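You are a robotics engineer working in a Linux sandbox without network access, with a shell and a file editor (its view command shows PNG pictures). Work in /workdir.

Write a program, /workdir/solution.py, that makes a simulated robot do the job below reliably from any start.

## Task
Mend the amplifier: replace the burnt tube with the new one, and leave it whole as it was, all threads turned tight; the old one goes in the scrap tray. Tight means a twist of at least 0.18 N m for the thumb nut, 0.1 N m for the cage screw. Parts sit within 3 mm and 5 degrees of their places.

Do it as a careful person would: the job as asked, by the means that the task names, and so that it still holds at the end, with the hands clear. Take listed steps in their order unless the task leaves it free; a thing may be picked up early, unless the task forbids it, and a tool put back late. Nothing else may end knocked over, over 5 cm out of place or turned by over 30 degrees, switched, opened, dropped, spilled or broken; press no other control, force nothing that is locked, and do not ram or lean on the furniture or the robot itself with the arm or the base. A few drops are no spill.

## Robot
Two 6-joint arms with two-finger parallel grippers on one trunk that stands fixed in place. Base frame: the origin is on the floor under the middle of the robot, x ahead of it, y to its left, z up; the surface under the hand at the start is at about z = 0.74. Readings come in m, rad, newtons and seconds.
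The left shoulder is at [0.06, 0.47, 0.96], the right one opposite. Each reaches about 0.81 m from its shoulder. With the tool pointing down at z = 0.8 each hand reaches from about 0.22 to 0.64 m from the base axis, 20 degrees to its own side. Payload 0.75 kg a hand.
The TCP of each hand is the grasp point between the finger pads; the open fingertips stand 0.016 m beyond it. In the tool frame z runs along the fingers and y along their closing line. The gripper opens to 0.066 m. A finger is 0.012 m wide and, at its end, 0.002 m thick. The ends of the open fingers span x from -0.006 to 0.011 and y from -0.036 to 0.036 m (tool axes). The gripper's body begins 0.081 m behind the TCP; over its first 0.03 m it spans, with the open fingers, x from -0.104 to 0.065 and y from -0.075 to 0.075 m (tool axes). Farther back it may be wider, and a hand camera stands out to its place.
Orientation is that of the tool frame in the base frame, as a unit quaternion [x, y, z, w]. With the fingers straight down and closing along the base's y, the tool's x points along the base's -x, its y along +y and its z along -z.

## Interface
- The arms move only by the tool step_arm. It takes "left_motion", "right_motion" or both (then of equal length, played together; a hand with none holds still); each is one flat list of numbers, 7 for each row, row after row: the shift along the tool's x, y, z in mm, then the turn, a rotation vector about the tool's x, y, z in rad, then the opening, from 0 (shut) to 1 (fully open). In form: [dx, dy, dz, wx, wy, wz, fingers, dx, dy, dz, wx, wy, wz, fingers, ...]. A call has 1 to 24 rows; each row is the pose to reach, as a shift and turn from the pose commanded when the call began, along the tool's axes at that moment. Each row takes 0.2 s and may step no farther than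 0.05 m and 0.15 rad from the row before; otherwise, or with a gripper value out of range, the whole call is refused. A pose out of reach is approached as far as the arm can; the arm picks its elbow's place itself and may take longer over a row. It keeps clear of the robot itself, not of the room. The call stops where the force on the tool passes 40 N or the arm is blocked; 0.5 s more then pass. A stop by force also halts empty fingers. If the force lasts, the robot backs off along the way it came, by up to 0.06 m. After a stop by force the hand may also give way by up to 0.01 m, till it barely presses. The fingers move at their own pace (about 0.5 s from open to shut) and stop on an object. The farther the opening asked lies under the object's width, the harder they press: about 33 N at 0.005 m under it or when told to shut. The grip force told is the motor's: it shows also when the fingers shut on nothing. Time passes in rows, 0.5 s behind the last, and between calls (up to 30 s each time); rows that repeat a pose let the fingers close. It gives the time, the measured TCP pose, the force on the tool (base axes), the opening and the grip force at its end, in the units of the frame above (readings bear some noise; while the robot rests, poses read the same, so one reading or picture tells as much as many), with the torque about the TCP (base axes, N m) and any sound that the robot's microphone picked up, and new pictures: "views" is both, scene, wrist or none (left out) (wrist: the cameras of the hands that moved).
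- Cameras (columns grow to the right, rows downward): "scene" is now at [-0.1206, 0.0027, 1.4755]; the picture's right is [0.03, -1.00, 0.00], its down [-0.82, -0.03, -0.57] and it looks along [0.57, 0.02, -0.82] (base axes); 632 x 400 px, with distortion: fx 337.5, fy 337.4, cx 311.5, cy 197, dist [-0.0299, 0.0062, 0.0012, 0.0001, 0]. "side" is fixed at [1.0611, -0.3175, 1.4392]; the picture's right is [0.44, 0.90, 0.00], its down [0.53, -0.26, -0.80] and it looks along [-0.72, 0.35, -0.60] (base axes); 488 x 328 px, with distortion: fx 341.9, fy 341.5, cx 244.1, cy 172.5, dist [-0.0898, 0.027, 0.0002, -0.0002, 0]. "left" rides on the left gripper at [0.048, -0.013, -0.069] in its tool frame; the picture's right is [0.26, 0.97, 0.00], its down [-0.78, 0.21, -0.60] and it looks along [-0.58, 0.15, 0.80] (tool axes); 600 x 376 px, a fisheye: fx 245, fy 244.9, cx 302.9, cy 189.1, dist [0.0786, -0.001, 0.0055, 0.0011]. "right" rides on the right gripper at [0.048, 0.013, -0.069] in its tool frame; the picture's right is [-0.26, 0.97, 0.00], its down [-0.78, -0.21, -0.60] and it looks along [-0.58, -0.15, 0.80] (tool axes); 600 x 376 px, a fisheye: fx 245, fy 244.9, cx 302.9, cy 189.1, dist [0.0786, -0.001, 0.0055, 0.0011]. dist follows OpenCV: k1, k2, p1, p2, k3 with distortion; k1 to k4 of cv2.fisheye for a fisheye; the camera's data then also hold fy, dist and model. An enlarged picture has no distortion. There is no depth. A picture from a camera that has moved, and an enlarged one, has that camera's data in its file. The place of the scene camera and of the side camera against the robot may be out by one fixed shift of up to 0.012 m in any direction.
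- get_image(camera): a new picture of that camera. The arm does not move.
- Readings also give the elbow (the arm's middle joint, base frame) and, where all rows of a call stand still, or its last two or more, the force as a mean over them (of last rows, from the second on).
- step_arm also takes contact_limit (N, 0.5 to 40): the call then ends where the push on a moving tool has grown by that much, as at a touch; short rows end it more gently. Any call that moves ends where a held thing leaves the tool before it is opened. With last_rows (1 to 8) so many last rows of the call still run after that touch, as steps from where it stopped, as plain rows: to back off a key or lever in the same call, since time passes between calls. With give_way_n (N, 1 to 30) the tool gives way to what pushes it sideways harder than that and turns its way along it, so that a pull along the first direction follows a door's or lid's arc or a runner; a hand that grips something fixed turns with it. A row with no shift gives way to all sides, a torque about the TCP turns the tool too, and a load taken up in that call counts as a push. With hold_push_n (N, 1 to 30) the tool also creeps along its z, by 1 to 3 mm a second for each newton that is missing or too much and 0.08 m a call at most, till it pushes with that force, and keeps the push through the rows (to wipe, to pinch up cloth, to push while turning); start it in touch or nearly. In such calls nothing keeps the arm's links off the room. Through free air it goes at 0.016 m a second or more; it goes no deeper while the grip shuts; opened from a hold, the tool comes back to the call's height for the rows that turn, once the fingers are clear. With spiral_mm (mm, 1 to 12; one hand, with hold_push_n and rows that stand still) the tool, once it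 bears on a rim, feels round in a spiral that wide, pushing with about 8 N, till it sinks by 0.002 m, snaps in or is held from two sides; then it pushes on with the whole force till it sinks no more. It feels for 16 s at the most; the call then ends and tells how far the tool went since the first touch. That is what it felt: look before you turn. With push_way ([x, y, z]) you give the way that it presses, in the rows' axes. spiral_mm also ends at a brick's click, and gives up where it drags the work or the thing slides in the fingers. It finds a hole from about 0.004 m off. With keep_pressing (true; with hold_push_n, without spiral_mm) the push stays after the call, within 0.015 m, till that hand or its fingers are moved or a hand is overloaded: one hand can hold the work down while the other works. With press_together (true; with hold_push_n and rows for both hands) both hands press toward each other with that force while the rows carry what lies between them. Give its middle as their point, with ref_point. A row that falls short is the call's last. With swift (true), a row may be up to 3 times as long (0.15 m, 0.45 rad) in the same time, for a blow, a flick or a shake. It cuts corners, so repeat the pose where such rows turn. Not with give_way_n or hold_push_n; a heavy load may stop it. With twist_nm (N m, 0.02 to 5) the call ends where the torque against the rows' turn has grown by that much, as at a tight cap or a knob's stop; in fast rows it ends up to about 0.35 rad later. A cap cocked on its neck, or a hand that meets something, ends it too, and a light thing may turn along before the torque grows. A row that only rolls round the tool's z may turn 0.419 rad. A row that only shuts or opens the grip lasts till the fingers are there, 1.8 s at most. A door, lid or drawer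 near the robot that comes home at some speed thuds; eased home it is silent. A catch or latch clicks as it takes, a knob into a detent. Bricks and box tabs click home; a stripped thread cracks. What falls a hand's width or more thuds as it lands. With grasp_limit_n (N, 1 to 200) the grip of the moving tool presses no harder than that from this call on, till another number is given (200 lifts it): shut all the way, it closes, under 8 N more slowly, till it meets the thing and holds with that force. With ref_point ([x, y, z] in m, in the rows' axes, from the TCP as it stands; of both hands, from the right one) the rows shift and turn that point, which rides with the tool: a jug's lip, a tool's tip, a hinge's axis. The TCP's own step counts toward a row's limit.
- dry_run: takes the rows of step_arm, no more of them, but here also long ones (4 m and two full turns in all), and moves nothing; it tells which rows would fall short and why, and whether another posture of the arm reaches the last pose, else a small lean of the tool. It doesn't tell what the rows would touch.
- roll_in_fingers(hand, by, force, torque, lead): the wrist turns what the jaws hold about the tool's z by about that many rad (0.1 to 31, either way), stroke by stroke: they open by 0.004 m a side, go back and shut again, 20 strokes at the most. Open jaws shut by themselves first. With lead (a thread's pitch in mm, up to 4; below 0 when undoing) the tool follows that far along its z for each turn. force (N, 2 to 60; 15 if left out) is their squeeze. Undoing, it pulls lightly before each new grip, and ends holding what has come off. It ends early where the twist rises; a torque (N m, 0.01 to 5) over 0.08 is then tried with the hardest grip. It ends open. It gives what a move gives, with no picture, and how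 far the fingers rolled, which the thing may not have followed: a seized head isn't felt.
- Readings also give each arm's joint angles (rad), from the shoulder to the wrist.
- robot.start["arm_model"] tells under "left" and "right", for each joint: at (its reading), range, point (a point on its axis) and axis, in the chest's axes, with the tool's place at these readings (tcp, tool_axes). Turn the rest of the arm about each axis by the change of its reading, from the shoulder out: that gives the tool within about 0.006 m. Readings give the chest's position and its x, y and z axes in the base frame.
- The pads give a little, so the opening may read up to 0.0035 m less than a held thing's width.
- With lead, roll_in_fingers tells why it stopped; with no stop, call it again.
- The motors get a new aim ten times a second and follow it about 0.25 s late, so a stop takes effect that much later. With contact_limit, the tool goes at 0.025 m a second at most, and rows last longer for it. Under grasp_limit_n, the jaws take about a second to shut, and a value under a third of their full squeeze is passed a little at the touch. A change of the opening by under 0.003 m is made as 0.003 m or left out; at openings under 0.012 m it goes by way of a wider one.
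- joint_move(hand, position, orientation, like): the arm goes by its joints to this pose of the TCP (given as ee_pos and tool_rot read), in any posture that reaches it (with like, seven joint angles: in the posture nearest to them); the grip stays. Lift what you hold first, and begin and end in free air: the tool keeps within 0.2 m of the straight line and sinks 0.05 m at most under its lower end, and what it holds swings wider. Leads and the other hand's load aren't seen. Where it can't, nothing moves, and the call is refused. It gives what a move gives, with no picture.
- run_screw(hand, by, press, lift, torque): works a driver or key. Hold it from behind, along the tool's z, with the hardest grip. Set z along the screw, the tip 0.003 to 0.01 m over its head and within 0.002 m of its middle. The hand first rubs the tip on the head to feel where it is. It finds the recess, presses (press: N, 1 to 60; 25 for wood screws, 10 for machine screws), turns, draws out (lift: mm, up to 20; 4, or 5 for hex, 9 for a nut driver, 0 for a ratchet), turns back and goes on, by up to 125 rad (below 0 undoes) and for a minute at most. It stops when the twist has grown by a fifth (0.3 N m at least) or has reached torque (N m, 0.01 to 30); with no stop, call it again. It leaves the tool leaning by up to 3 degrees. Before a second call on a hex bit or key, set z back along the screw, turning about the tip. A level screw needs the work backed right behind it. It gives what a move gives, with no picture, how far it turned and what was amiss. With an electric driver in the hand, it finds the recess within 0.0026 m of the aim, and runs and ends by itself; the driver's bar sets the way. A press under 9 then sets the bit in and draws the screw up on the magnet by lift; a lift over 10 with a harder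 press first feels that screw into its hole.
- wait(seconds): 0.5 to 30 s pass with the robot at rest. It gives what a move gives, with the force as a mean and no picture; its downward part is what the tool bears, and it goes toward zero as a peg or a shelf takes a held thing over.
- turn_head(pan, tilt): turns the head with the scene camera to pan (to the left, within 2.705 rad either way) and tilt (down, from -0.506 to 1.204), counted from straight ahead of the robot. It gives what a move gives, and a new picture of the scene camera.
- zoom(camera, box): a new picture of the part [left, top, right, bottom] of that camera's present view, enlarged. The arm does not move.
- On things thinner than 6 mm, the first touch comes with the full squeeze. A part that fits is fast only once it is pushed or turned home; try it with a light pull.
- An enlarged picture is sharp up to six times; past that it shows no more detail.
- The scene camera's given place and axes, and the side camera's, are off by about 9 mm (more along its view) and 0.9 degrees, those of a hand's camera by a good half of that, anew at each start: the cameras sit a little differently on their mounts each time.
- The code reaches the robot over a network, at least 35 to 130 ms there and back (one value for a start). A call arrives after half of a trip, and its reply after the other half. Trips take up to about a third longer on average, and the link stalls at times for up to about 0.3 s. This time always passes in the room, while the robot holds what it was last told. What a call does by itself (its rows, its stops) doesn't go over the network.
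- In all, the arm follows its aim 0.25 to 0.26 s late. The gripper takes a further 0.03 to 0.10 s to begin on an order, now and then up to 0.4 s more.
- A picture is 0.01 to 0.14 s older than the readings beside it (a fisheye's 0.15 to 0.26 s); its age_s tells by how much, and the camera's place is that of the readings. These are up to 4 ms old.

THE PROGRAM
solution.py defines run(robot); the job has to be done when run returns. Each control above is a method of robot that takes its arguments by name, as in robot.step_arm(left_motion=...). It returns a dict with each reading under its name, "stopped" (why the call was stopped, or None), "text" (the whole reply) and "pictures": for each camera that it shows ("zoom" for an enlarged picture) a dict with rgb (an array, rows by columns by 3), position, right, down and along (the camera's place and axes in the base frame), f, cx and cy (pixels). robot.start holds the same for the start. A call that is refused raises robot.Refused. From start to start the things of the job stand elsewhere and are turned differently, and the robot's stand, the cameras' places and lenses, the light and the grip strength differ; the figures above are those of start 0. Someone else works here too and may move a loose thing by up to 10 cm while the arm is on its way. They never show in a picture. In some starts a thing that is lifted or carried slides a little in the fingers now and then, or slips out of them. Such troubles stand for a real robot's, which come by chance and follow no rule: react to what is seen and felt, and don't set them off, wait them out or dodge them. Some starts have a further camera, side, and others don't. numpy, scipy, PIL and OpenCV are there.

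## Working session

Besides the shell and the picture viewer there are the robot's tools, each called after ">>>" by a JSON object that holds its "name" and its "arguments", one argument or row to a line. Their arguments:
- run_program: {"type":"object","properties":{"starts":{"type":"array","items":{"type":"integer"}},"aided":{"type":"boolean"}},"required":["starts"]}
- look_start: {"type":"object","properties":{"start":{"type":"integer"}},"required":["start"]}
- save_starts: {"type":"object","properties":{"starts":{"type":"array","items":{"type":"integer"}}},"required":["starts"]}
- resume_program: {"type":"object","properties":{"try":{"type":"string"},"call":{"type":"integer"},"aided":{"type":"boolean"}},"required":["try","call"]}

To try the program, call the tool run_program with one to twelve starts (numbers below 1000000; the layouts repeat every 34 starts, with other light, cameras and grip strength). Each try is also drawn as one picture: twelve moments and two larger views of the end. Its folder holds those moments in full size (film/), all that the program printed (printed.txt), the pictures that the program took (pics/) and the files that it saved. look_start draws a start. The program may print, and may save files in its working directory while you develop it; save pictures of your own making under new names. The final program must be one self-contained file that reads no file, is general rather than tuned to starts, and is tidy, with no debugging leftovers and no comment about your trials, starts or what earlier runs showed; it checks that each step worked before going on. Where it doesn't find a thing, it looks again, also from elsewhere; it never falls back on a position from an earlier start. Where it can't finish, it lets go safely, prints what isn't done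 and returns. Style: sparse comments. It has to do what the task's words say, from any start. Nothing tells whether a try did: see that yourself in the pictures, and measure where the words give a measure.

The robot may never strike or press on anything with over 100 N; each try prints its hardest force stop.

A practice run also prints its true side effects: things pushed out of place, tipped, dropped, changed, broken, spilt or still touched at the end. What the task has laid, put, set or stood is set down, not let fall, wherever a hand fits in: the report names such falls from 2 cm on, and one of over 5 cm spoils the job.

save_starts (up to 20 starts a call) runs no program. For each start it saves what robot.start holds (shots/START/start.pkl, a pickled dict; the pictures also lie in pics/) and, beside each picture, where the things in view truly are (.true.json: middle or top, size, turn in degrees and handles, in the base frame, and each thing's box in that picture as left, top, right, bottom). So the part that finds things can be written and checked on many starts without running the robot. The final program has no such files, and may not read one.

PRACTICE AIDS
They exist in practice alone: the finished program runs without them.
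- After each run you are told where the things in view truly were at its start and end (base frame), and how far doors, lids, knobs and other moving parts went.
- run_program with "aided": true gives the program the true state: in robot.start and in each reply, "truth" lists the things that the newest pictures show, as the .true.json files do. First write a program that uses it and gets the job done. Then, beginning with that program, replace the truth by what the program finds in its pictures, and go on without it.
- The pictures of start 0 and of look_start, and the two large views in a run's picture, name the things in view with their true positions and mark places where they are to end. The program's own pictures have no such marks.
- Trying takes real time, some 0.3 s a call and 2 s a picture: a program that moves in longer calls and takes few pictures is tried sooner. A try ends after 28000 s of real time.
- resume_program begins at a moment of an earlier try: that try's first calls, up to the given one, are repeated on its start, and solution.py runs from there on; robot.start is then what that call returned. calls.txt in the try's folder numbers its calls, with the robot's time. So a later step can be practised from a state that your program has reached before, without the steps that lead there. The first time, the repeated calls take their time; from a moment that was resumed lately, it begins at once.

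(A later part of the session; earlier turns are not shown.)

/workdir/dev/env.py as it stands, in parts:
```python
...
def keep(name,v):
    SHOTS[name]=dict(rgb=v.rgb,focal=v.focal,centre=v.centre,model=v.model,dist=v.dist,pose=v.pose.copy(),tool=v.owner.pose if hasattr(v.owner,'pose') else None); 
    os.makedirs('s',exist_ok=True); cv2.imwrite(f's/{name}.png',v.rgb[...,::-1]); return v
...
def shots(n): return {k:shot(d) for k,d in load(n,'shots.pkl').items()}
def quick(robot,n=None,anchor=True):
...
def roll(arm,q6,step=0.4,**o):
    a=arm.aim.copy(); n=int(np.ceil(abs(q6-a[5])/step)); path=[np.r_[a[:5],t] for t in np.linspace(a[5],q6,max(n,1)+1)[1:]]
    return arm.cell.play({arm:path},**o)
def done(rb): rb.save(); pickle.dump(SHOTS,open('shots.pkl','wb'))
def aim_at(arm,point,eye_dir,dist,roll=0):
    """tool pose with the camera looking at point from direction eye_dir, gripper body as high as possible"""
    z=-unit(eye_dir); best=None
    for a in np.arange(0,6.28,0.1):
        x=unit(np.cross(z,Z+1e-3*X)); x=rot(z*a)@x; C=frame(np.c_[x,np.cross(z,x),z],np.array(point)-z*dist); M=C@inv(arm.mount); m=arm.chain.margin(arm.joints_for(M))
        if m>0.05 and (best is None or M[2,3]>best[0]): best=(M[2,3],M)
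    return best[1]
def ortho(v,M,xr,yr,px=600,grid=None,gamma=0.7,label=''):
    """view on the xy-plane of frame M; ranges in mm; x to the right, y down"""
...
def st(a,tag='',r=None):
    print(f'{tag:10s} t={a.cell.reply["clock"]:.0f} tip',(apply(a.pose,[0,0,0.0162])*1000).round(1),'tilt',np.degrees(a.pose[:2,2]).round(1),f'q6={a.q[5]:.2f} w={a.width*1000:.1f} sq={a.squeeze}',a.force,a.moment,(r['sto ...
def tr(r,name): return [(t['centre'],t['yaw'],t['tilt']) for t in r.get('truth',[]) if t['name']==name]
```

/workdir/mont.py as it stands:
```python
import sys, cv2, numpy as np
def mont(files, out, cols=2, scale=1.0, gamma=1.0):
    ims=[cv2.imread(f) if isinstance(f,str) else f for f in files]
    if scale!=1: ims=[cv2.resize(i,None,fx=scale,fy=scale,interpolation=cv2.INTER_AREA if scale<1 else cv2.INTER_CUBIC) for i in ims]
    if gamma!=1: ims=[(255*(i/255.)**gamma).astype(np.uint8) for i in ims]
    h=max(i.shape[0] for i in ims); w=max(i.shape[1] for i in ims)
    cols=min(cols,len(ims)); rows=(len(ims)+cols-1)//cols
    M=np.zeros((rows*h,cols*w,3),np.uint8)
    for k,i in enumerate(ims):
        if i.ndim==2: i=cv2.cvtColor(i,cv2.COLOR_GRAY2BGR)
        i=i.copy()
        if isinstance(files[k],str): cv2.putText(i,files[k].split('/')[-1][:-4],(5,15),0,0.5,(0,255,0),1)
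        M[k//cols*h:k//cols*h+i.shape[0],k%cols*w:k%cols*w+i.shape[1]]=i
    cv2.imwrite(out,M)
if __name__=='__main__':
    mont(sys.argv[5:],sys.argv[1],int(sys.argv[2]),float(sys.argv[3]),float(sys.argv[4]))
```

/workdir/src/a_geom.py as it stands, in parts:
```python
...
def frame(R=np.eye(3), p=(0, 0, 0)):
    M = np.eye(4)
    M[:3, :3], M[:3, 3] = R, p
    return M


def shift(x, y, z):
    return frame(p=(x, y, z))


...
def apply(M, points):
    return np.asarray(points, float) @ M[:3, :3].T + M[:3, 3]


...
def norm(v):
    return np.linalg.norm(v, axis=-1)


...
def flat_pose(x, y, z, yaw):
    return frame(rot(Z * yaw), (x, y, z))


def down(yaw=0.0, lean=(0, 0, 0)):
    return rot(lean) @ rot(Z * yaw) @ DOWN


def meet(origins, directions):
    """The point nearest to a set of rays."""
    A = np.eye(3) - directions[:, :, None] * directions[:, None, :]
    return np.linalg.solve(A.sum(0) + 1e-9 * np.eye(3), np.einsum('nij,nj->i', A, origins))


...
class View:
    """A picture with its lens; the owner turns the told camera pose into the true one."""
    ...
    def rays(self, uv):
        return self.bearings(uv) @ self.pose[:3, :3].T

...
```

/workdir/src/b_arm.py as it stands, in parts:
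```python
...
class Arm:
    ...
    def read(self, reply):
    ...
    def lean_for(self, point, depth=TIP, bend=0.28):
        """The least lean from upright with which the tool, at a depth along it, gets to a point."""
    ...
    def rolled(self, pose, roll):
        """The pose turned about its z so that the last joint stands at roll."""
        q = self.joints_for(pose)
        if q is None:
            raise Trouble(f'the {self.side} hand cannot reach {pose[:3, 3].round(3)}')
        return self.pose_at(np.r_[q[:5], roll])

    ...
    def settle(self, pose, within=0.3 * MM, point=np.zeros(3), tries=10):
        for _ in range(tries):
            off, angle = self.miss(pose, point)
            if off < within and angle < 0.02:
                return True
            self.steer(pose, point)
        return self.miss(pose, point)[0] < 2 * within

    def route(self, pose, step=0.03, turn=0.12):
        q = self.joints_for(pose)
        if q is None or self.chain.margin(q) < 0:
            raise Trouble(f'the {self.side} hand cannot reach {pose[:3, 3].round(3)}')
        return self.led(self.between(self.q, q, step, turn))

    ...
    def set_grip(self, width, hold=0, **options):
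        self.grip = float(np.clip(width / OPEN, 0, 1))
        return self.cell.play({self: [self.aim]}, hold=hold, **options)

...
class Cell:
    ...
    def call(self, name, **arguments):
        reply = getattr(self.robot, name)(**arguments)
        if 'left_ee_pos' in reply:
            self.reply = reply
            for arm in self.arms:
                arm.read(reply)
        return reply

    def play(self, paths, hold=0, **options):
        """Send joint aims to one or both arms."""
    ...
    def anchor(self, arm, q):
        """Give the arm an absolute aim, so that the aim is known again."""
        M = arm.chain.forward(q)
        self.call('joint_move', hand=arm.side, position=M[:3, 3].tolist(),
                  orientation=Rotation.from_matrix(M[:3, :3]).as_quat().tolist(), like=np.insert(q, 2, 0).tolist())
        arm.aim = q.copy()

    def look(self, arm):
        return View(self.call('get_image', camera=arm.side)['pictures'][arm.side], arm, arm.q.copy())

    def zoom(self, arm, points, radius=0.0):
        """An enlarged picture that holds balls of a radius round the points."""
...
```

>>> {"name": "resume_program", "arguments": {
  "try": "015_start0",
  "call": 73,
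  "aided": true
}}

```text
start 0: the program ran to its end; ended at 205 s after 64 calls; force stops 0; side effects: none; picture: runs/017_start0/film.png
truly, at the start (base frame, m): tube retainer bar middle [0.409, 0.134, 0.879], turned -90.0 degrees; tube cage middle [0.409, 0.11, 0.873], turned -90.0 degrees; rectifier tube middle [0.409, 0.044, 0.838], turned -90.0 degrees; tube middle [0.409, 0.098, 0.842], turned -90.0 degrees; tube middle [0.317, -0.064, 0.755], turned 11.0 degrees; thumb nut middle [0.409, 0.134, 0.893], turned -90.0 degrees; cage screw middle [0.409, 0.218, 0.916], turned -90.0 degrees; cage screw middle [0.409, 0.002, 0.916], turned -90.0 degrees; burnt tube middle [0.409, 0.17, 0.842], turned -90.0 degrees; scrap top [0.47, -0.274, 0.744], turned -108.0 degrees; tube power amplifier middle [0.445, 0.11, 0.829], turned -90.0 degrees; cross screwdriver middle [0.497, -0.129, 0.755], turned -6.0 degrees; scrap tray middle [0.47, -0.274, 0.756], turned -108.0 degrees
truly, at the end (base frame, m): tube retainer bar middle [0.409, 0.134, 0.879], turned -90.0 degrees; tube cage middle [0.409, 0.11, 0.873], turned -90.0 degrees; rectifier tube middle [0.409, 0.044, 0.838], turned -90.0 degrees; tube middle [0.409, 0.098, 0.842], turned -90.0 degrees; tube middle [0.317, -0.064, 0.755], turned 11.0 degrees; thumb nut middle [0.409, 0.134, 0.893], turned -90.0 degrees; cage screw middle [0.409, 0.218, 0.922], turned 57.0 degrees; cage screw middle [0.409, 0.002, 0.922], turned -161.0 degrees; burnt tube middle [0.409, 0.17, 0.842], turned -90.0 degrees; scrap top [0.47, -0.274, 0.744], turned -108.0 degrees; tube power amplifier middle [0.445, 0.11, 0.829], turned -90.0 degrees; cross screwdriver middle [0.497, -0.129, 0.755], turned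 -6.0 degrees; scrap tray middle [0.47, -0.274, 0.756], turned -108.0 degrees; leaflet middle [0.702, 0.244, 0.873], turned -76.0 degrees
-2.89 w=9.2 sq=33.0 [11.2 16.4 10.6] [-0.37  0.09 -0.02]  
2 [([0.409, 0.218, 0.922], 57.0, 0), ([0.409, 0.002, 0.918], -25.0, 0)]
at         t=143 tip [407.8   2.2 921.2] tilt [1.9 3.1] q6=2.88 w=20.0 sq=0.1 [ 9.3 10.7  3.8] [-0.14  0.24 -0.04]  
turned     t=147 tip [407.7   1.8 920.9] tilt [2.3 3. ] q6=-2.89 w=9.6 sq=32.7 [-11.7 -14.5  -3.2] [ 0.33 -0.16 -0.11]  
3 [([0.409, 0.218, 0.922], 57.0, 0), ([0.409, 0.002, 0.919], -61.0, 0)]
at         t=154 tip [408.6   1.8 921.9] tilt [2.3 3.2] q6=2.89 w=19.6 sq=0.0 [-13.1 -15.7  -6.5] [ 0.18 -0.3  -0.06]  
turned     t=159 tip [408.2   1.9 922.6] tilt [2.2 3.2] q6=-2.89 w=9.6 sq=32.5 [3.6 3.3 4.2] [-0.27  0.24 -0.02]  
4 [([0.409, 0.218, 0.922], 57.0, 0), ([0.409, 0.002, 0.92], -94.0, 0)]
at         t=166 tip [407.5   2.  920.3] tilt [2.  2.8] q6=2.89 w=19.6 sq=0.1 [-8.2 -8.3 -5.3] [ 0.31 -0.11 -0.05]  
turned     t=170 tip [407.8   1.7 921.5] tilt [2.1 2.8] q6=-2.88 w=9.6 sq=33.3 [17.1 22.3  9.2] [-0.36  0.17 -0.02]  
5 [([0.409, 0.218, 0.922], 57.0, 0), ([0.409, 0.002, 0.921], -123.0, 0)]
at         t=178 tip [408.5   1.9 924.7] tilt [2.5 3.3] q6=2.89 w=19.6 sq=0.0 [-14.7 -18.1  -4.2] [ 0.11 -0.27 -0.05]  
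turned     t=182 tip [408.5   2.5 927.1] tilt [2.4 3.4] q6=-2.89 w=8.8 sq=33.1 [-3.1 -4.8  2.8] [ 0.16 -0.05 -0.03]  
6 [([0.409, 0.218, 0.922], 57.0, 0), ([0.409, 0.002, 0.922], -164.0, 0)]
at handle  t=199 tip [408.1 110.1 927.6] tilt [ 0.1 -0.1] q6=-0.77 w=39.6 sq=0.0 [-10.6  10.1  -4. ] [-0.28 -0.15  0.05]  
grip       t=201 tip [408.1 110.1 927.7] tilt [ 0.1 -0.1] q6=-0.77 w=13.6 sq=33.4 [-9.   9.1  0.1] [-0.27 -0.26  0.05]  
up0.01     t=202 tip [407.9 110.1 933.7] tilt [-0.3  0.2] q6=-0.76 w=13.6 sq=32.8 [ -8.4   8.6 -11.4] [-0.06 -0.11  0.02]  
[([0.409, 0.218, 0.922], 58.0, 0), ([0.409, 0.002, 0.922], -164.0, 0)] [([0.409, 0.11, 0.879], -90.0, 0)]
up0.03     t=203 tip [406.6 110.7 948.2] tilt [-0.9  0.9] q6=-0.76 w=14.0 sq=33.3 [-17.9  16.5 -26.6] [-0.39 -0.58  0.09]  
[([0.409, 0.217, 0.925], 58.0, 1), ([0.409, 0.002, 0.922], -161.0, 0)] [([0.408, 0.109, 0.88], -90.0, 1)]
up0.15     t=205 tip [407.3 110.6 981.9] tilt [-1.1  1.2] q6=-0.75 w=0.0 sq=25.6 [-1.1  1.2  0.1] [-0.04  0.1  -0.03] stopped in row 4 (left hand): the held thing left the tool; the commanded pose is now the measured one stopped in row 4 (left hand): the held thing left the tool; the commanded pose is now the measured one
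[([0.409, 0.218, 0.922], 57.0, 0), ([0.409, 0.002, 0.922], -161.0, 0)] [([0.409, 0.11, 0.873], -90.0, 0)]
```

```bash
cd /workdir; tail -1 runs/017_start0/calls.txt; python mont.py v/a.png 3 0.85 0.7 runs/017_start0/s/{h0,h1,h2,r0,r2,r3,rz,rz2}.png
```

```text
137 204.9 s get_image
```

View /workdir/v/a.png

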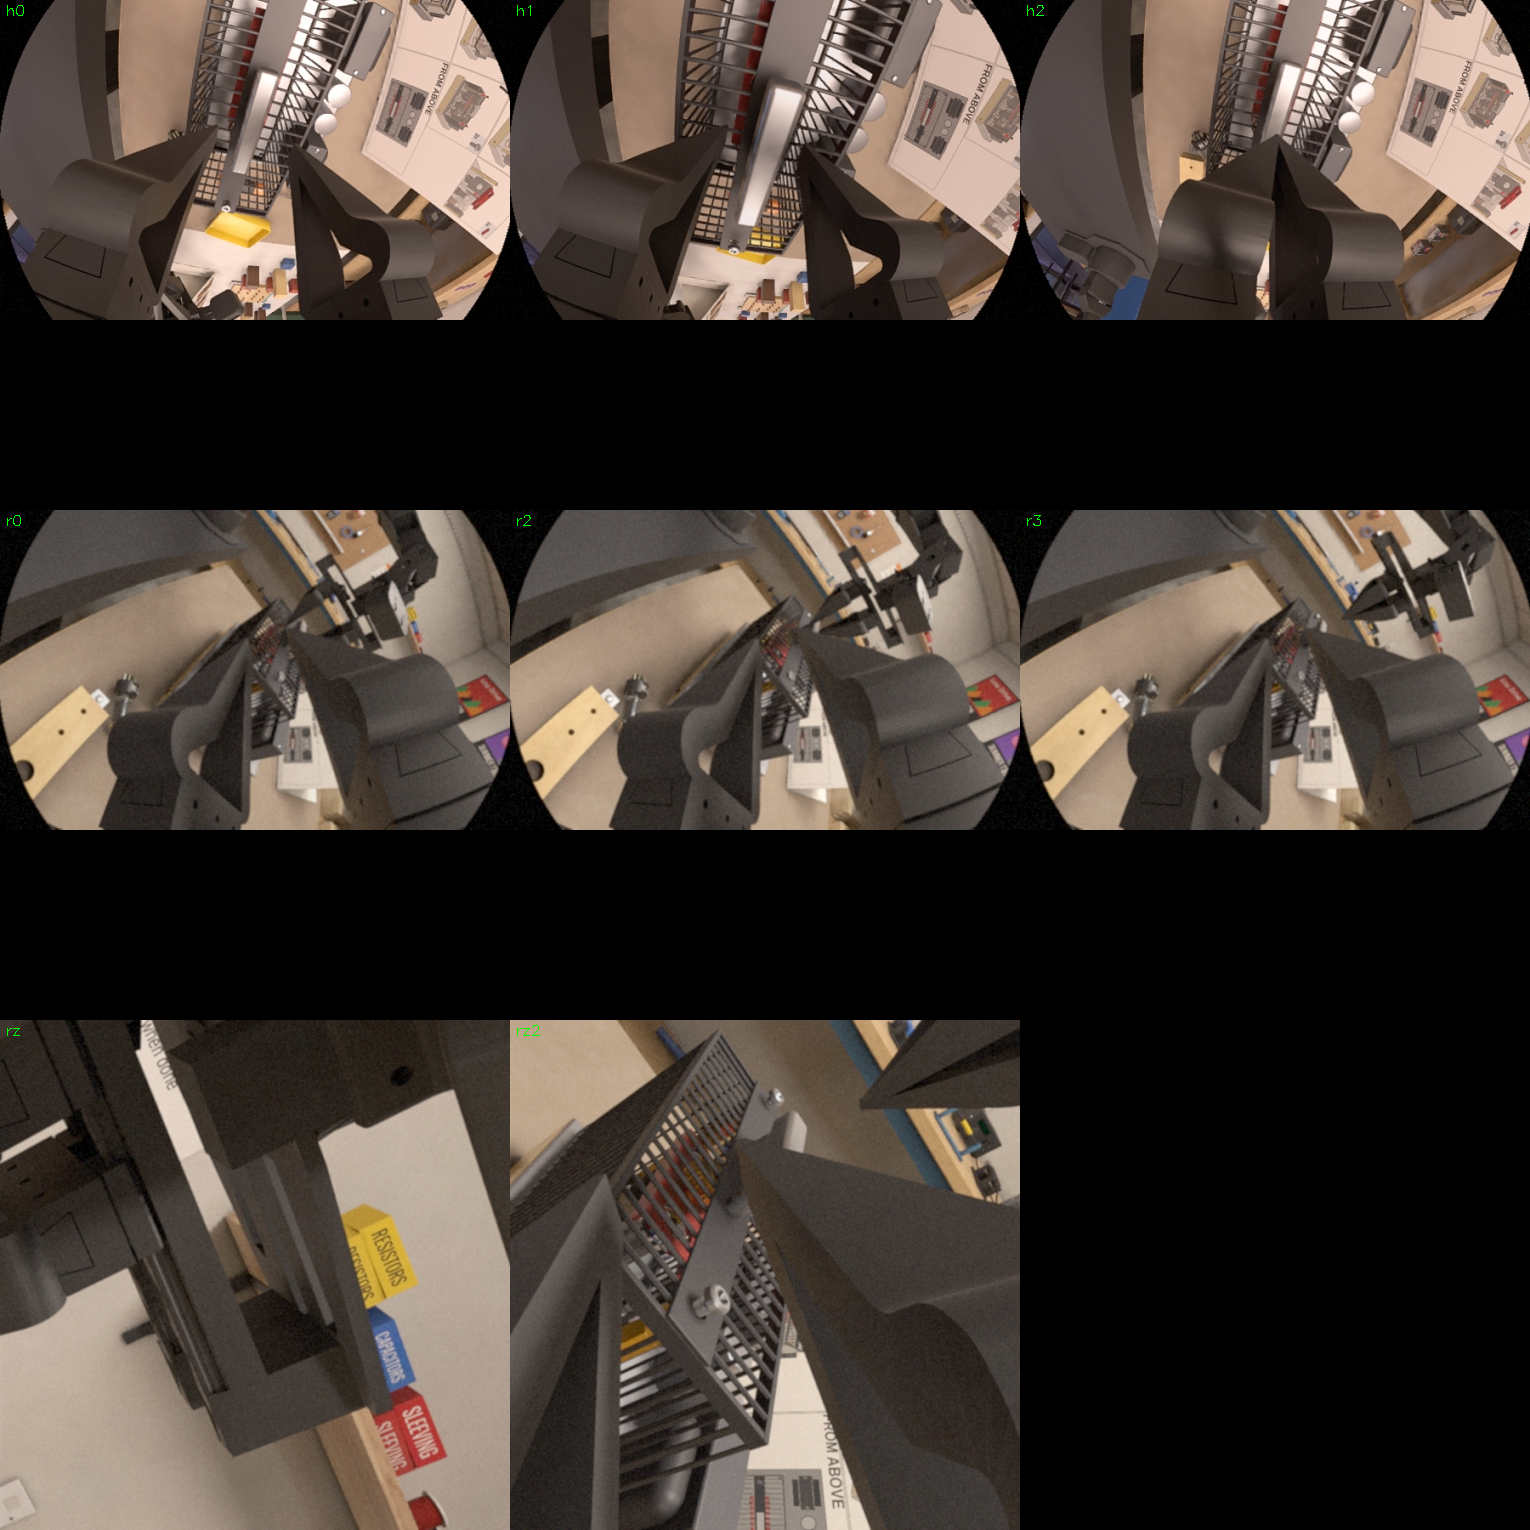

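```bash
cd /workdir; head -6 runs/017_start0/printed.txt | cut -c1-200; cat > solution.py <<'EOF'
exec(open('/workdir/dev/env.py').read())
P=np.array([0.0,0.0,0.0162])
def at(arm,S,h,q6=None):
    p=S+Z*h; lean=arm.lean_for(p); return arm.rolled(frame(down(0,lean),p+Z*norm(lean)*0.008)@shift(*-P),arm.q[5] if q6 is None else q6)
def pic(cell,arm,name):
    v=cell.call('get_image',camera=arm.side); keep(name,View(v['pictures'][arm.side],arm,arm.q.copy())); print(name,tr(v,'cage screw'),tr(v,'tube cage'))
def run(robot):
    rb,cell=quick(robot); L,R=cell.arms
    try:
        L.go(frame(down(-1),[0.35,0.35,1.08]))
        S=np.array([0.4085,0.002,0.9205]); A=R; A.grip=0.02/OPEN
        A.go(at(A,S,0.05,2.9)); A.go(at(A,S,0.012)); A.settle(at(A,S,0.003),1.2*MM,P,6); st(A,'at')
        r=A.set_grip(0); r=roll(A,-2.9,0.415); st(A,'turned',r); print(tr(r,'cage screw'))
        A.set_grip(0.02); A.go(at(A,S,0.07)); R.grip=1
        R.go(aim_at(R,[0.409,0.05,0.93],[-0.45,-0.8,0.3],0.3))
        H=np.array([0.4085,0.11,0.944]); L.grip=0.04/OPEN
        L.go(frame(down(-np.pi/2),H+Z*0.05)); L.go(frame(down(-np.pi/2),H)); L.settle(frame(down(-np.pi/2),H),0.6*MM); st(L,'at handle')
        r=L.set_grip(0,hold=1); st(L,'grip',r)
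        for k,h in enumerate((0.01,0.025,0.15)):
            r=L.go(frame(down(-np.pi/2),H+Z*h),0.01); st(L,f'up{h}',r); pic(cell,R,f'r{k}')
            if L.force[2]<-20: return
        keep('rz',cell.zoom(R,[0.409,0.002,0.92+0.145],0.03)); keep('rz2',cell.zoom(R,[0.409,0.002,0.80+0.145],0.08)); keep('h2',cell.look(L))
    finally: done(rb)
EOF
```

```text
at         t=113 tip [408.3   1.3 920.3] tilt [2.3 3. ] q6=2.89 w=20.0 sq=0.1 [5.5 5.4 3.9] [ 0.13 -0.02  0.07]  
turned     t=118 tip [407.8   1.8 921.8] tilt [2.2 3. ] q6=-2.88 w=8.8 sq=33.2 [15.7 18.7 11.4] [-0.31  0.27  0.03]  
0 [([0.409, 0.218, 0.922], 57.0, 0), ([0.409, 0.002, 0.917], -116.0, 0)]
at         t=122 tip [408.2   1.3 922.7] tilt [2.4 2.9] q6=2.89 w=20.0 sq=0.0 [-1.  -0.6  0.9] [-0.11  0.11 -0.02]  
turned     t=126 tip [407.1   3.1 927.2] tilt [2.6 3.5] q6=-2.89 w=0.0 sq=26.0 [-18.7 -24.   -5.8] [ 0.33 -0.12  0.  ]  
1 [([0.409, 0.218, 0.922], 57.0, 0), ([0.409, 0.002, 0.917], 6.0, 0)]
```

>>> {"name": "resume_program", "arguments": {
  "try": "017_start0",
  "call": 137,
  "aided": true
}}

```text
start 0: the program ran to its end; ended at 254 s after 39 calls; force stops 0; side effects: pa cage is still touched; picture: runs/018_start0/film.png
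truly, at the start (base frame, m): tube retainer bar middle [0.409, 0.134, 0.879], turned -90.0 degrees; tube cage middle [0.409, 0.11, 0.873], turned -90.0 degrees; rectifier tube middle [0.409, 0.044, 0.838], turned -90.0 degrees; tube middle [0.409, 0.098, 0.842], turned -90.0 degrees; tube middle [0.317, -0.064, 0.755], turned 11.0 degrees; thumb nut middle [0.409, 0.134, 0.893], turned -90.0 degrees; cage screw middle [0.409, 0.218, 0.916], turned -90.0 degrees; cage screw middle [0.409, 0.002, 0.916], turned -90.0 degrees; burnt tube middle [0.409, 0.17, 0.842], turned -90.0 degrees; scrap top [0.47, -0.274, 0.744], turned -108.0 degrees; tube power amplifier middle [0.445, 0.11, 0.829], turned -90.0 degrees; cross screwdriver middle [0.497, -0.129, 0.755], turned -6.0 degrees; scrap tray middle [0.47, -0.274, 0.756], turned -108.0 degrees
truly, at the end (base frame, m): tube retainer bar middle [0.409, 0.134, 0.879], turned -90.0 degrees; tube cage middle [0.409, 0.111, 1.019], turned -90.0 degrees; rectifier tube middle [0.409, 0.044, 0.838], turned -90.0 degrees; tube middle [0.409, 0.098, 0.842], turned -90.0 degrees; tube middle [0.317, -0.064, 0.755], turned 11.0 degrees; thumb nut middle [0.409, 0.134, 0.893], turned -90.0 degrees; cage screw middle [0.41, 0.217, 1.063], turned 62.0 degrees; cage screw middle [0.408, -0.001, 1.069], turned 170.0 degrees; burnt tube middle [0.409, 0.17, 0.842], turned -90.0 degrees; scrap top [0.47, -0.274, 0.744], turned -108.0 degrees; cross screwdriver middle [0.497, -0.129, 0.755], turned -6.0 degrees; tube power amplifier middle [0.445, 0.11, 0.829], turned -90.0 degrees; scrap tray middle [0.47, -0.274, 0.756], turned -108.0 degrees; leaflet middle [0.702, 0.244, 0.873], turned -76.0 degrees
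at         t=221 tip [408.5   1.8 923.3] tilt [2.4 3.2] q6=2.90 w=20.0 sq=0.1 [-10.9 -14.4  -6.9] [ 0.32 -0.14  0.01]  
turned     t=225 tip [409.2   3.  930.1] tilt [2.9 3.8] q6=-2.89 w=9.6 sq=33.0 [11.2 15.2 11.1] [-0.21  0.08 -0.02]  
[([0.409, 0.218, 0.922], 57.0, 0), ([0.41, 0.004, 0.928], 170.0, 8)]
at handle  t=247 tip [408.2 109.7 927. ] tilt [ 0.1 -0.2] q6=-0.77 w=40.0 sq=0.1 [ 3.7 -5.3  2.7] [ 0.12 -0.01  0.01]  
grip       t=249 tip [407.9 109.4 927. ] tilt [ 0.  -0.3] q6=-0.77 w=13.6 sq=32.7 [-1.4  0.4  1.1] [0.18 0.06 0.05]  
up0.01     t=250 tip [408.4 111.2 935.4] tilt [-0.1  0.3] q6=-0.76 w=13.6 sq=32.5 [-10.3  10.6  -9.7] [-0.25 -0.12 -0.01]  
r0 [([0.409, 0.219, 0.925], 63.0, 1), ([0.408, 0.0, 0.931], 170.0, 63)] [([0.409, 0.112, 0.882], -90.0, 0)]
up0.025    t=251 tip [408.1 111.  946.3] tilt [-0.4  0.5] q6=-0.77 w=13.6 sq=32.5 [ -3.6   4.4 -11.9] [-0.13 -0.3   0.05]  
r1 [([0.409, 0.219, 0.936], 62.0, 0), ([0.407, 0.0, 0.942], 170.0, 63)] [([0.409, 0.112, 0.893], -90.0, 0)]
up0.15     t=254 tip [ 408.2  110.1 1074.6] tilt [-0.5  0.6] q6=-0.77 w=13.6 sq=32.5 [-5.4  5.7 -4.5] [0.   0.06 0.03]  
r2 [([0.41, 0.218, 1.064], 62.0, 1)] [([0.409, 0.111, 1.02], -90.0, 1)]
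```

```bash
cd /workdir; tail -1 runs/018_start0/calls.txt; python mont.py v/a.png 2 1 0.7 runs/018_start0/s/{h2,r2,rz,rz2}.png
```

```text
176 254.5 s get_image
```

View /workdir/v/a.png

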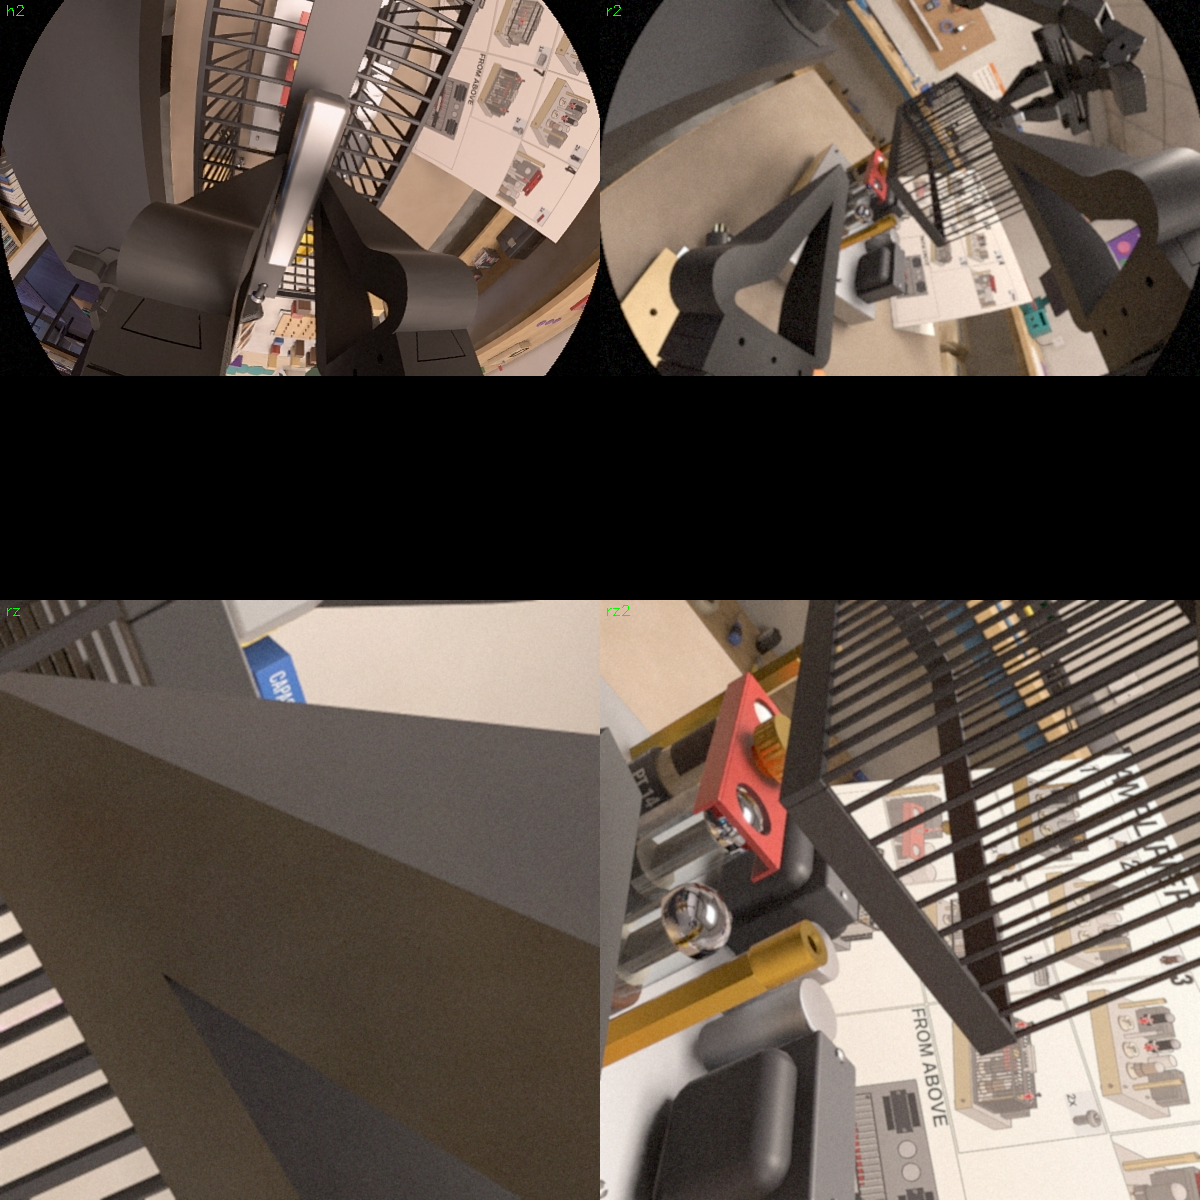

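```bash
cd /workdir; cat > solution.py <<'EOF'
exec(open('/workdir/dev/env.py').read())
def pic(cell,arm,name):
    v=cell.call('get_image',camera=arm.side); keep(name,View(v['pictures'][arm.side],arm,arm.q.copy())); print(name,tr(v,'cage screw'),tr(v,'tube cage'))
def run(robot):
    rb,cell=quick(robot,anchor=False); L,R=cell.arms
    try:
        L.load=np.array([0,0,3.0]); L.aim=L.q+L.sag(L.q); cell.anchor(L,L.aim); cell.anchor(R,R.aim)
        cell.play({L:L.route(frame(down(0),[0.38,0.45,1.09]),0.02),R:R.route(frame(down(0.5),[0.3,-0.2,1.05]))}); st(L,'over')
        L.go(frame(down(0),[0.38,0.45,0.90]),0.02); st(L,'low')
        for z in (0.892,0.888,0.885,0.882): r=L.go(frame(down(0),[0.38,0.45,z])); st(L,'down',r)
        L.load=np.zeros(3); L.set_grip(0.04); L.go(frame(down(0),[0.38,0.45,0.97])); pic(cell,L,'parked'); L.grip=1
        keep('cs0',cell.zoom(L,[0.38-0.108,0.45,0.865],0.02))
        A=flat_pose(0.409,0.11,0,-np.pi/2)
        for k,(u,v,z,yaw) in enumerate([(-0.108,0,0.95,0),(-0.108,0,0.95,-1.57),(-0.04,0.0,0.96,0),(-0.04,0,0.96,-1.57),(-0.04,0,0.96,-3.0)]):
            L.go(frame(down(yaw),apply(A,[u,v,z+0.03]))); L.go(frame(down(yaw),apply(A,[u,v,z])),hold=2); pic(cell,L,f'f{k}')
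            if k<2: keep(f'post{k}',cell.zoom(L,apply(A,[-0.108,0,0.918]),0.012)); keep(f'foot{k}',cell.zoom(L,apply(A,[-0.108,0,0.796]),0.06))
            else: keep(f'nut{k}',cell.zoom(L,apply(A,[-0.024,0,0.89]),0.03)); keep(f'bar{k}',cell.zoom(L,apply(A,[-0.024,0,0.87]),0.07))
        L.go(frame(down(-1),[0.35,0.3,1.05]))
        L.go(aim_at(L,apply(A,[-0.03,0,0.86]),[-0.75,0.25,0.55],0.22),hold=2); pic(cell,L,'front'); keep('frontz',cell.zoom(L,apply(A,[-0.03,0,0.85]),0.07))
    finally: done(rb)
EOF
```

```text
(no output)
```

>>> {"name": "resume_program", "arguments": {
  "try": "018_start0",
  "call": 176,
  "aided": true
}}

```text
start 0: the program ran to its end; ended at 301 s after 41 calls; force stops 0; side effects: none; picture: runs/019_start0/film.png
truly, at the start (base frame, m): tube retainer bar middle [0.409, 0.134, 0.879], turned -90.0 degrees; tube cage middle [0.409, 0.11, 0.873], turned -90.0 degrees; rectifier tube middle [0.409, 0.044, 0.838], turned -90.0 degrees; tube middle [0.409, 0.098, 0.842], turned -90.0 degrees; tube middle [0.317, -0.064, 0.755], turned 11.0 degrees; thumb nut middle [0.409, 0.134, 0.893], turned -90.0 degrees; cage screw middle [0.409, 0.218, 0.916], turned -90.0 degrees; cage screw middle [0.409, 0.002, 0.916], turned -90.0 degrees; burnt tube middle [0.409, 0.17, 0.842], turned -90.0 degrees; scrap top [0.47, -0.274, 0.744], turned -108.0 degrees; tube power amplifier middle [0.445, 0.11, 0.829], turned -90.0 degrees; cross screwdriver middle [0.497, -0.129, 0.755], turned -6.0 degrees; scrap tray middle [0.47, -0.274, 0.756], turned -108.0 degrees
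truly, at the end (base frame, m): tube retainer bar middle [0.409, 0.134, 0.879], turned -90.0 degrees; tube cage middle [0.382, 0.45, 0.817], turned 0.0 degrees; rectifier tube middle [0.409, 0.044, 0.838], turned -90.0 degrees; tube middle [0.409, 0.098, 0.842], turned -90.0 degrees; tube middle [0.317, -0.064, 0.755], turned 11.0 degrees; thumb nut middle [0.409, 0.134, 0.893], turned -90.0 degrees; cage screw middle [0.275, 0.45, 0.86], turned 152.0 degrees; burnt tube middle [0.409, 0.17, 0.842], turned -90.0 degrees; scrap top [0.47, -0.274, 0.744], turned -108.0 degrees; tube power amplifier middle [0.445, 0.11, 0.829], turned -90.0 degrees; scrap tray middle [0.47, -0.274, 0.756], turned -108.0 degrees; cross screwdriver middle [0.497, -0.129, 0.755], turned -6.0 degrees; leaflet middle [0.702, 0.244, 0.873], turned -76.0 degrees
over       t=261 tip [ 380.7  449.9 1072.4] tilt [-0.4  0. ] q6=0.07 w=13.6 sq=33.0 [15.7 -3.3  2.1] [0.13 0.28 0.  ]  
low        t=263 tip [379.6 450.  884.1] tilt [-0.  -0.1] q6=0.06 w=13.6 sq=32.6 [ 0.8 -0.9  1.1] [0.08 0.25 0.  ]  
down       t=264 tip [379.8 450.1 875.7] tilt [-0.1 -0. ] q6=0.06 w=13.6 sq=33.5 [1.7 0.9 2.1] [-0.01  0.31  0.  ]  
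down       t=265 tip [380.2 449.9 871.7] tilt [ 0. -0.] q6=0.06 w=13.6 sq=33.1 [1.3 0.2 2.9] [-0.01  0.48  0.06]  
down       t=266 tip [380.7 450.2 871.4] tilt [ 0.2 -0. ] q6=0.06 w=13.6 sq=33.1 [-0.9  0.5 12.4] [-0.13  0.49  0.08]  
down       t=266 tip [381.  450.3 871.2] tilt [0.3 0. ] q6=0.06 w=13.6 sq=32.8 [ 0.7  1.1 19.4] [-0.02  0.58  0.07]  
parked [([0.275, 0.45, 0.86], 152.0, 0), ([0.494, 0.448, 0.867], -101.0, 63)] [([0.382, 0.45, 0.817], 0.0, 0)]
f0 [([0.275, 0.45, 0.86], 152.0, 0), ([0.494, 0.448, 0.867], -101.0, 63)] [([0.382, 0.45, 0.817], 0.0, 0)]
f1 [([0.275, 0.45, 0.86], 152.0, 0), ([0.494, 0.448, 0.867], -101.0, 63)] [([0.382, 0.45, 0.817], 0.0, 0)]
f2 [([0.275, 0.45, 0.86], 152.0, 0), ([0.494, 0.448, 0.867], -101.0, 63)] [([0.382, 0.45, 0.817], 0.0, 0)]
f3 [([0.275, 0.45, 0.86], 152.0, 0), ([0.494, 0.448, 0.867], -101.0, 63)] [([0.382, 0.45, 0.817], 0.0, 0)]
f4 [([0.275, 0.45, 0.86], 152.0, 0), ([0.494, 0.448, 0.867], -101.0, 63)] [([0.382, 0.45, 0.817], 0.0, 0)]
front [([0.275, 0.45, 0.86], 152.0, 0), ([0.494, 0.448, 0.867], -101.0, 63)] [([0.382, 0.45, 0.817], 0.0, 0)]
```

```bash
cd /workdir; tail -1 runs/019_start0/calls.txt; python mont.py v/a.png 3 0.85 0.7 runs/019_start0/s/{post0,post1,cs0,foot0,foot1,nut2,bar3,bar4,frontz}.png
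```

```text
217 300.7 s zoom
```

View /workdir/v/a.png

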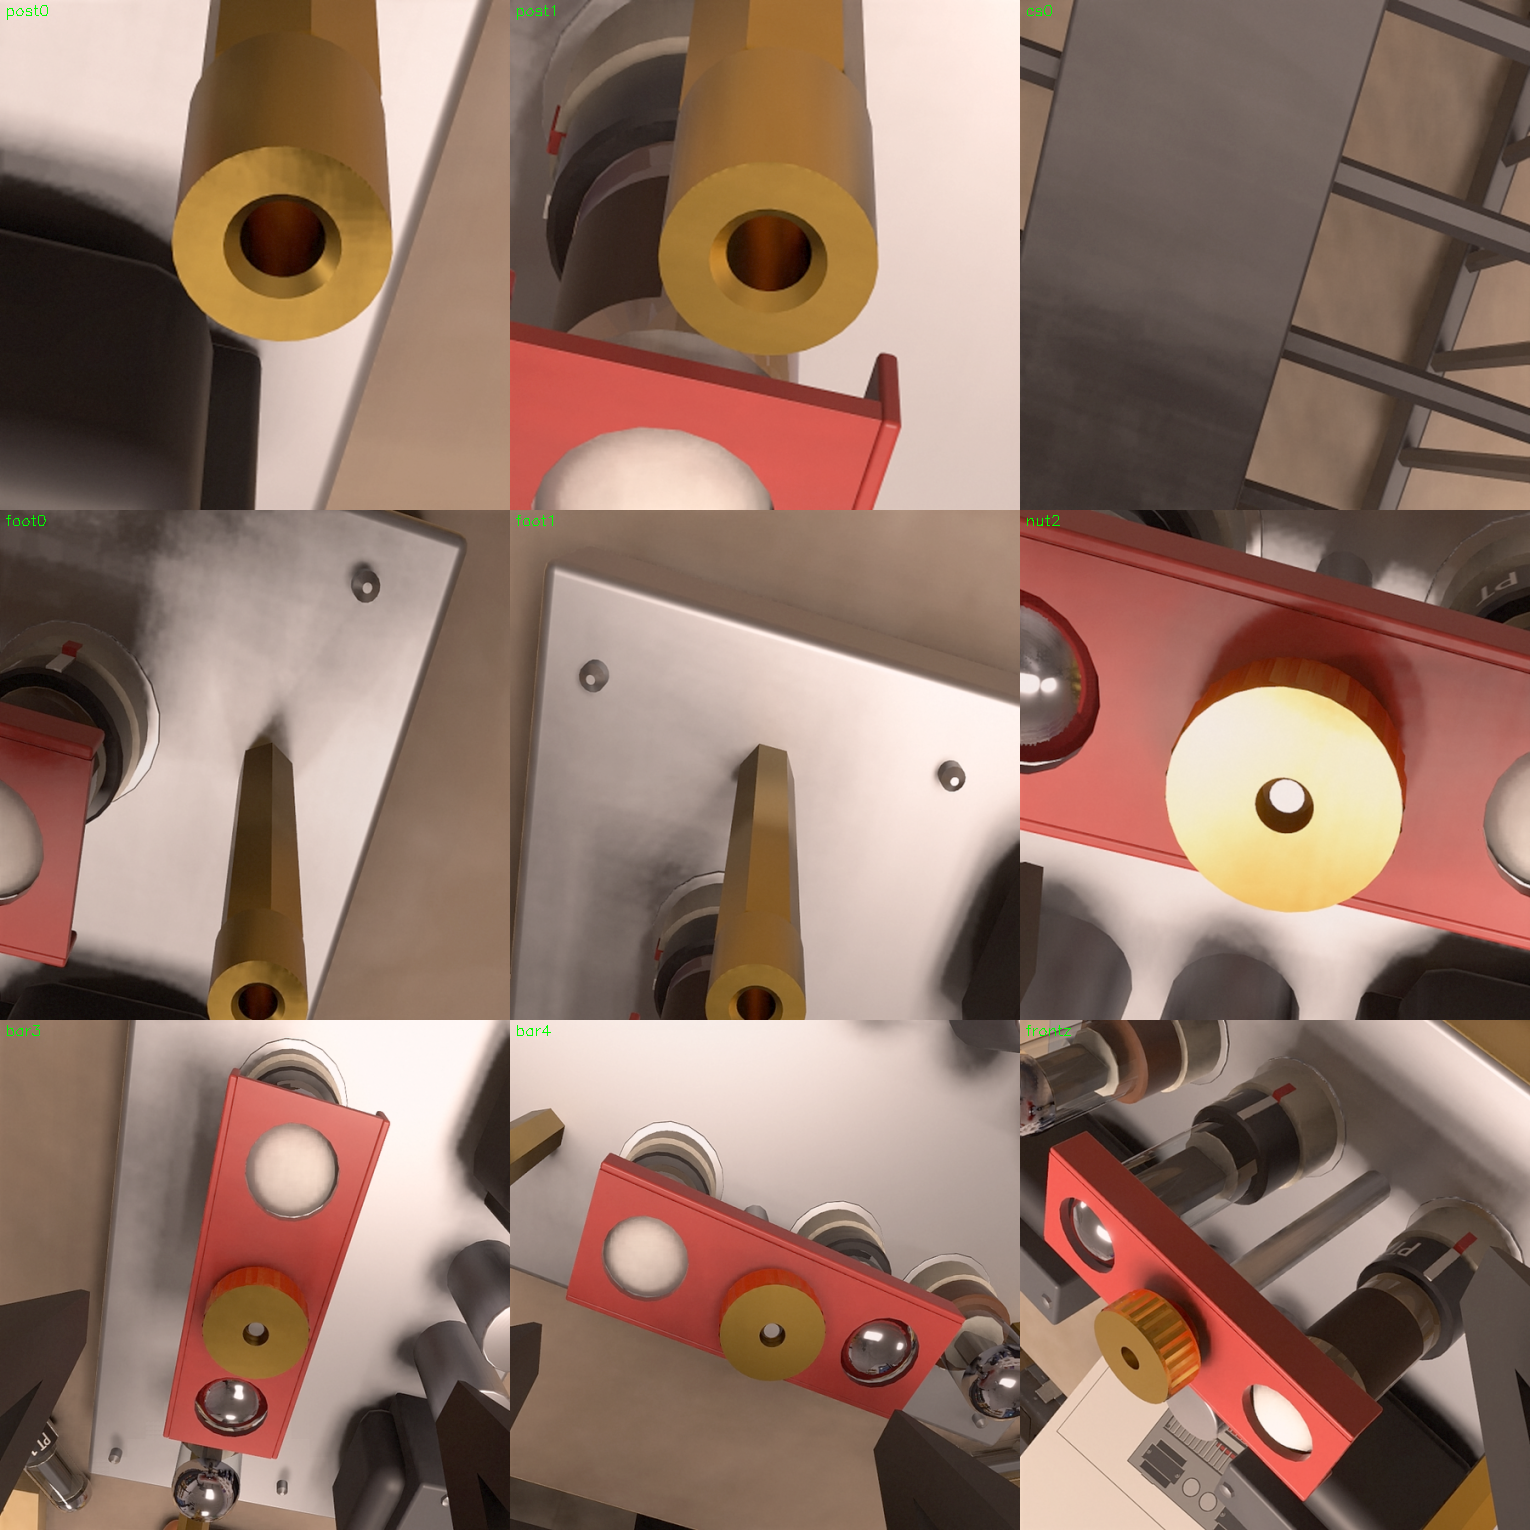

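```bash
cd /workdir; python - <<'EOF'
exec(open('/workdir/dev/env.py').read())
S=shots(19); A=flat_pose(0.409,0.11,0,-np.pi/2)
F=lambda u,v,z: A@frame(np.diag([1,-1,-1.]),[u,v,z])
ims=[ortho(S['post0'],F(-0.108,0,0.918),(-10,10),(-10,10),480,2,label='post0'),
ortho(S['foot1'],F(-0.108,0,0.796),(-40,40),(-55,55),480,10,label='foot1 z796'),
ortho(S['foot1'],F(-0.108,0,0.804),(-40,40),(-55,55),480,10,label='foot1 z804'),
ortho(S['nut2'],F(-0.024,0,0.901),(-20,20),(-20,20),480,5,label='nut'),
ortho(S['bar3'],F(-0.024,0,0.885),(-60,60),(-60,60),480,10,label='bar3'),
ortho(S['bar4'],F(-0.024,0,0.885),(-60,60),(-60,60),480,10,label='bar4')]
mont(ims,'v/a.png',3)
# triangulate pins
for n in ['foot0','foot1']: print(n,S[n].eye)
def tri(obs): 
    return apply(inv(A),meet(np.array([S[n].eye for n,_ in obs]),np.array([S[n].rays(np.array(uv)/0.85) for n,uv in obs])))*1000
print('pin tip',tri([('foot0',(367,78)),('foot1',(81,170))]))
print('stud tip',tri([('nut2',(267,286)),('bar3',(257,309)),('bar4',(262,311))]))
print('post hole',tri([('post0',(283,245)),('post1',(258,260))]))
EOF
```

```text
foot0 [0.3498 0.2059 1.025 ]
foot1 [0.3962 0.2766 1.025 ]
pin tip [-119.9618  -45.2682  806.5136]
stud tip [-24.1715  -0.948  899.6456]
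post hole [-108.6913   -1.3798  918.7506]
```

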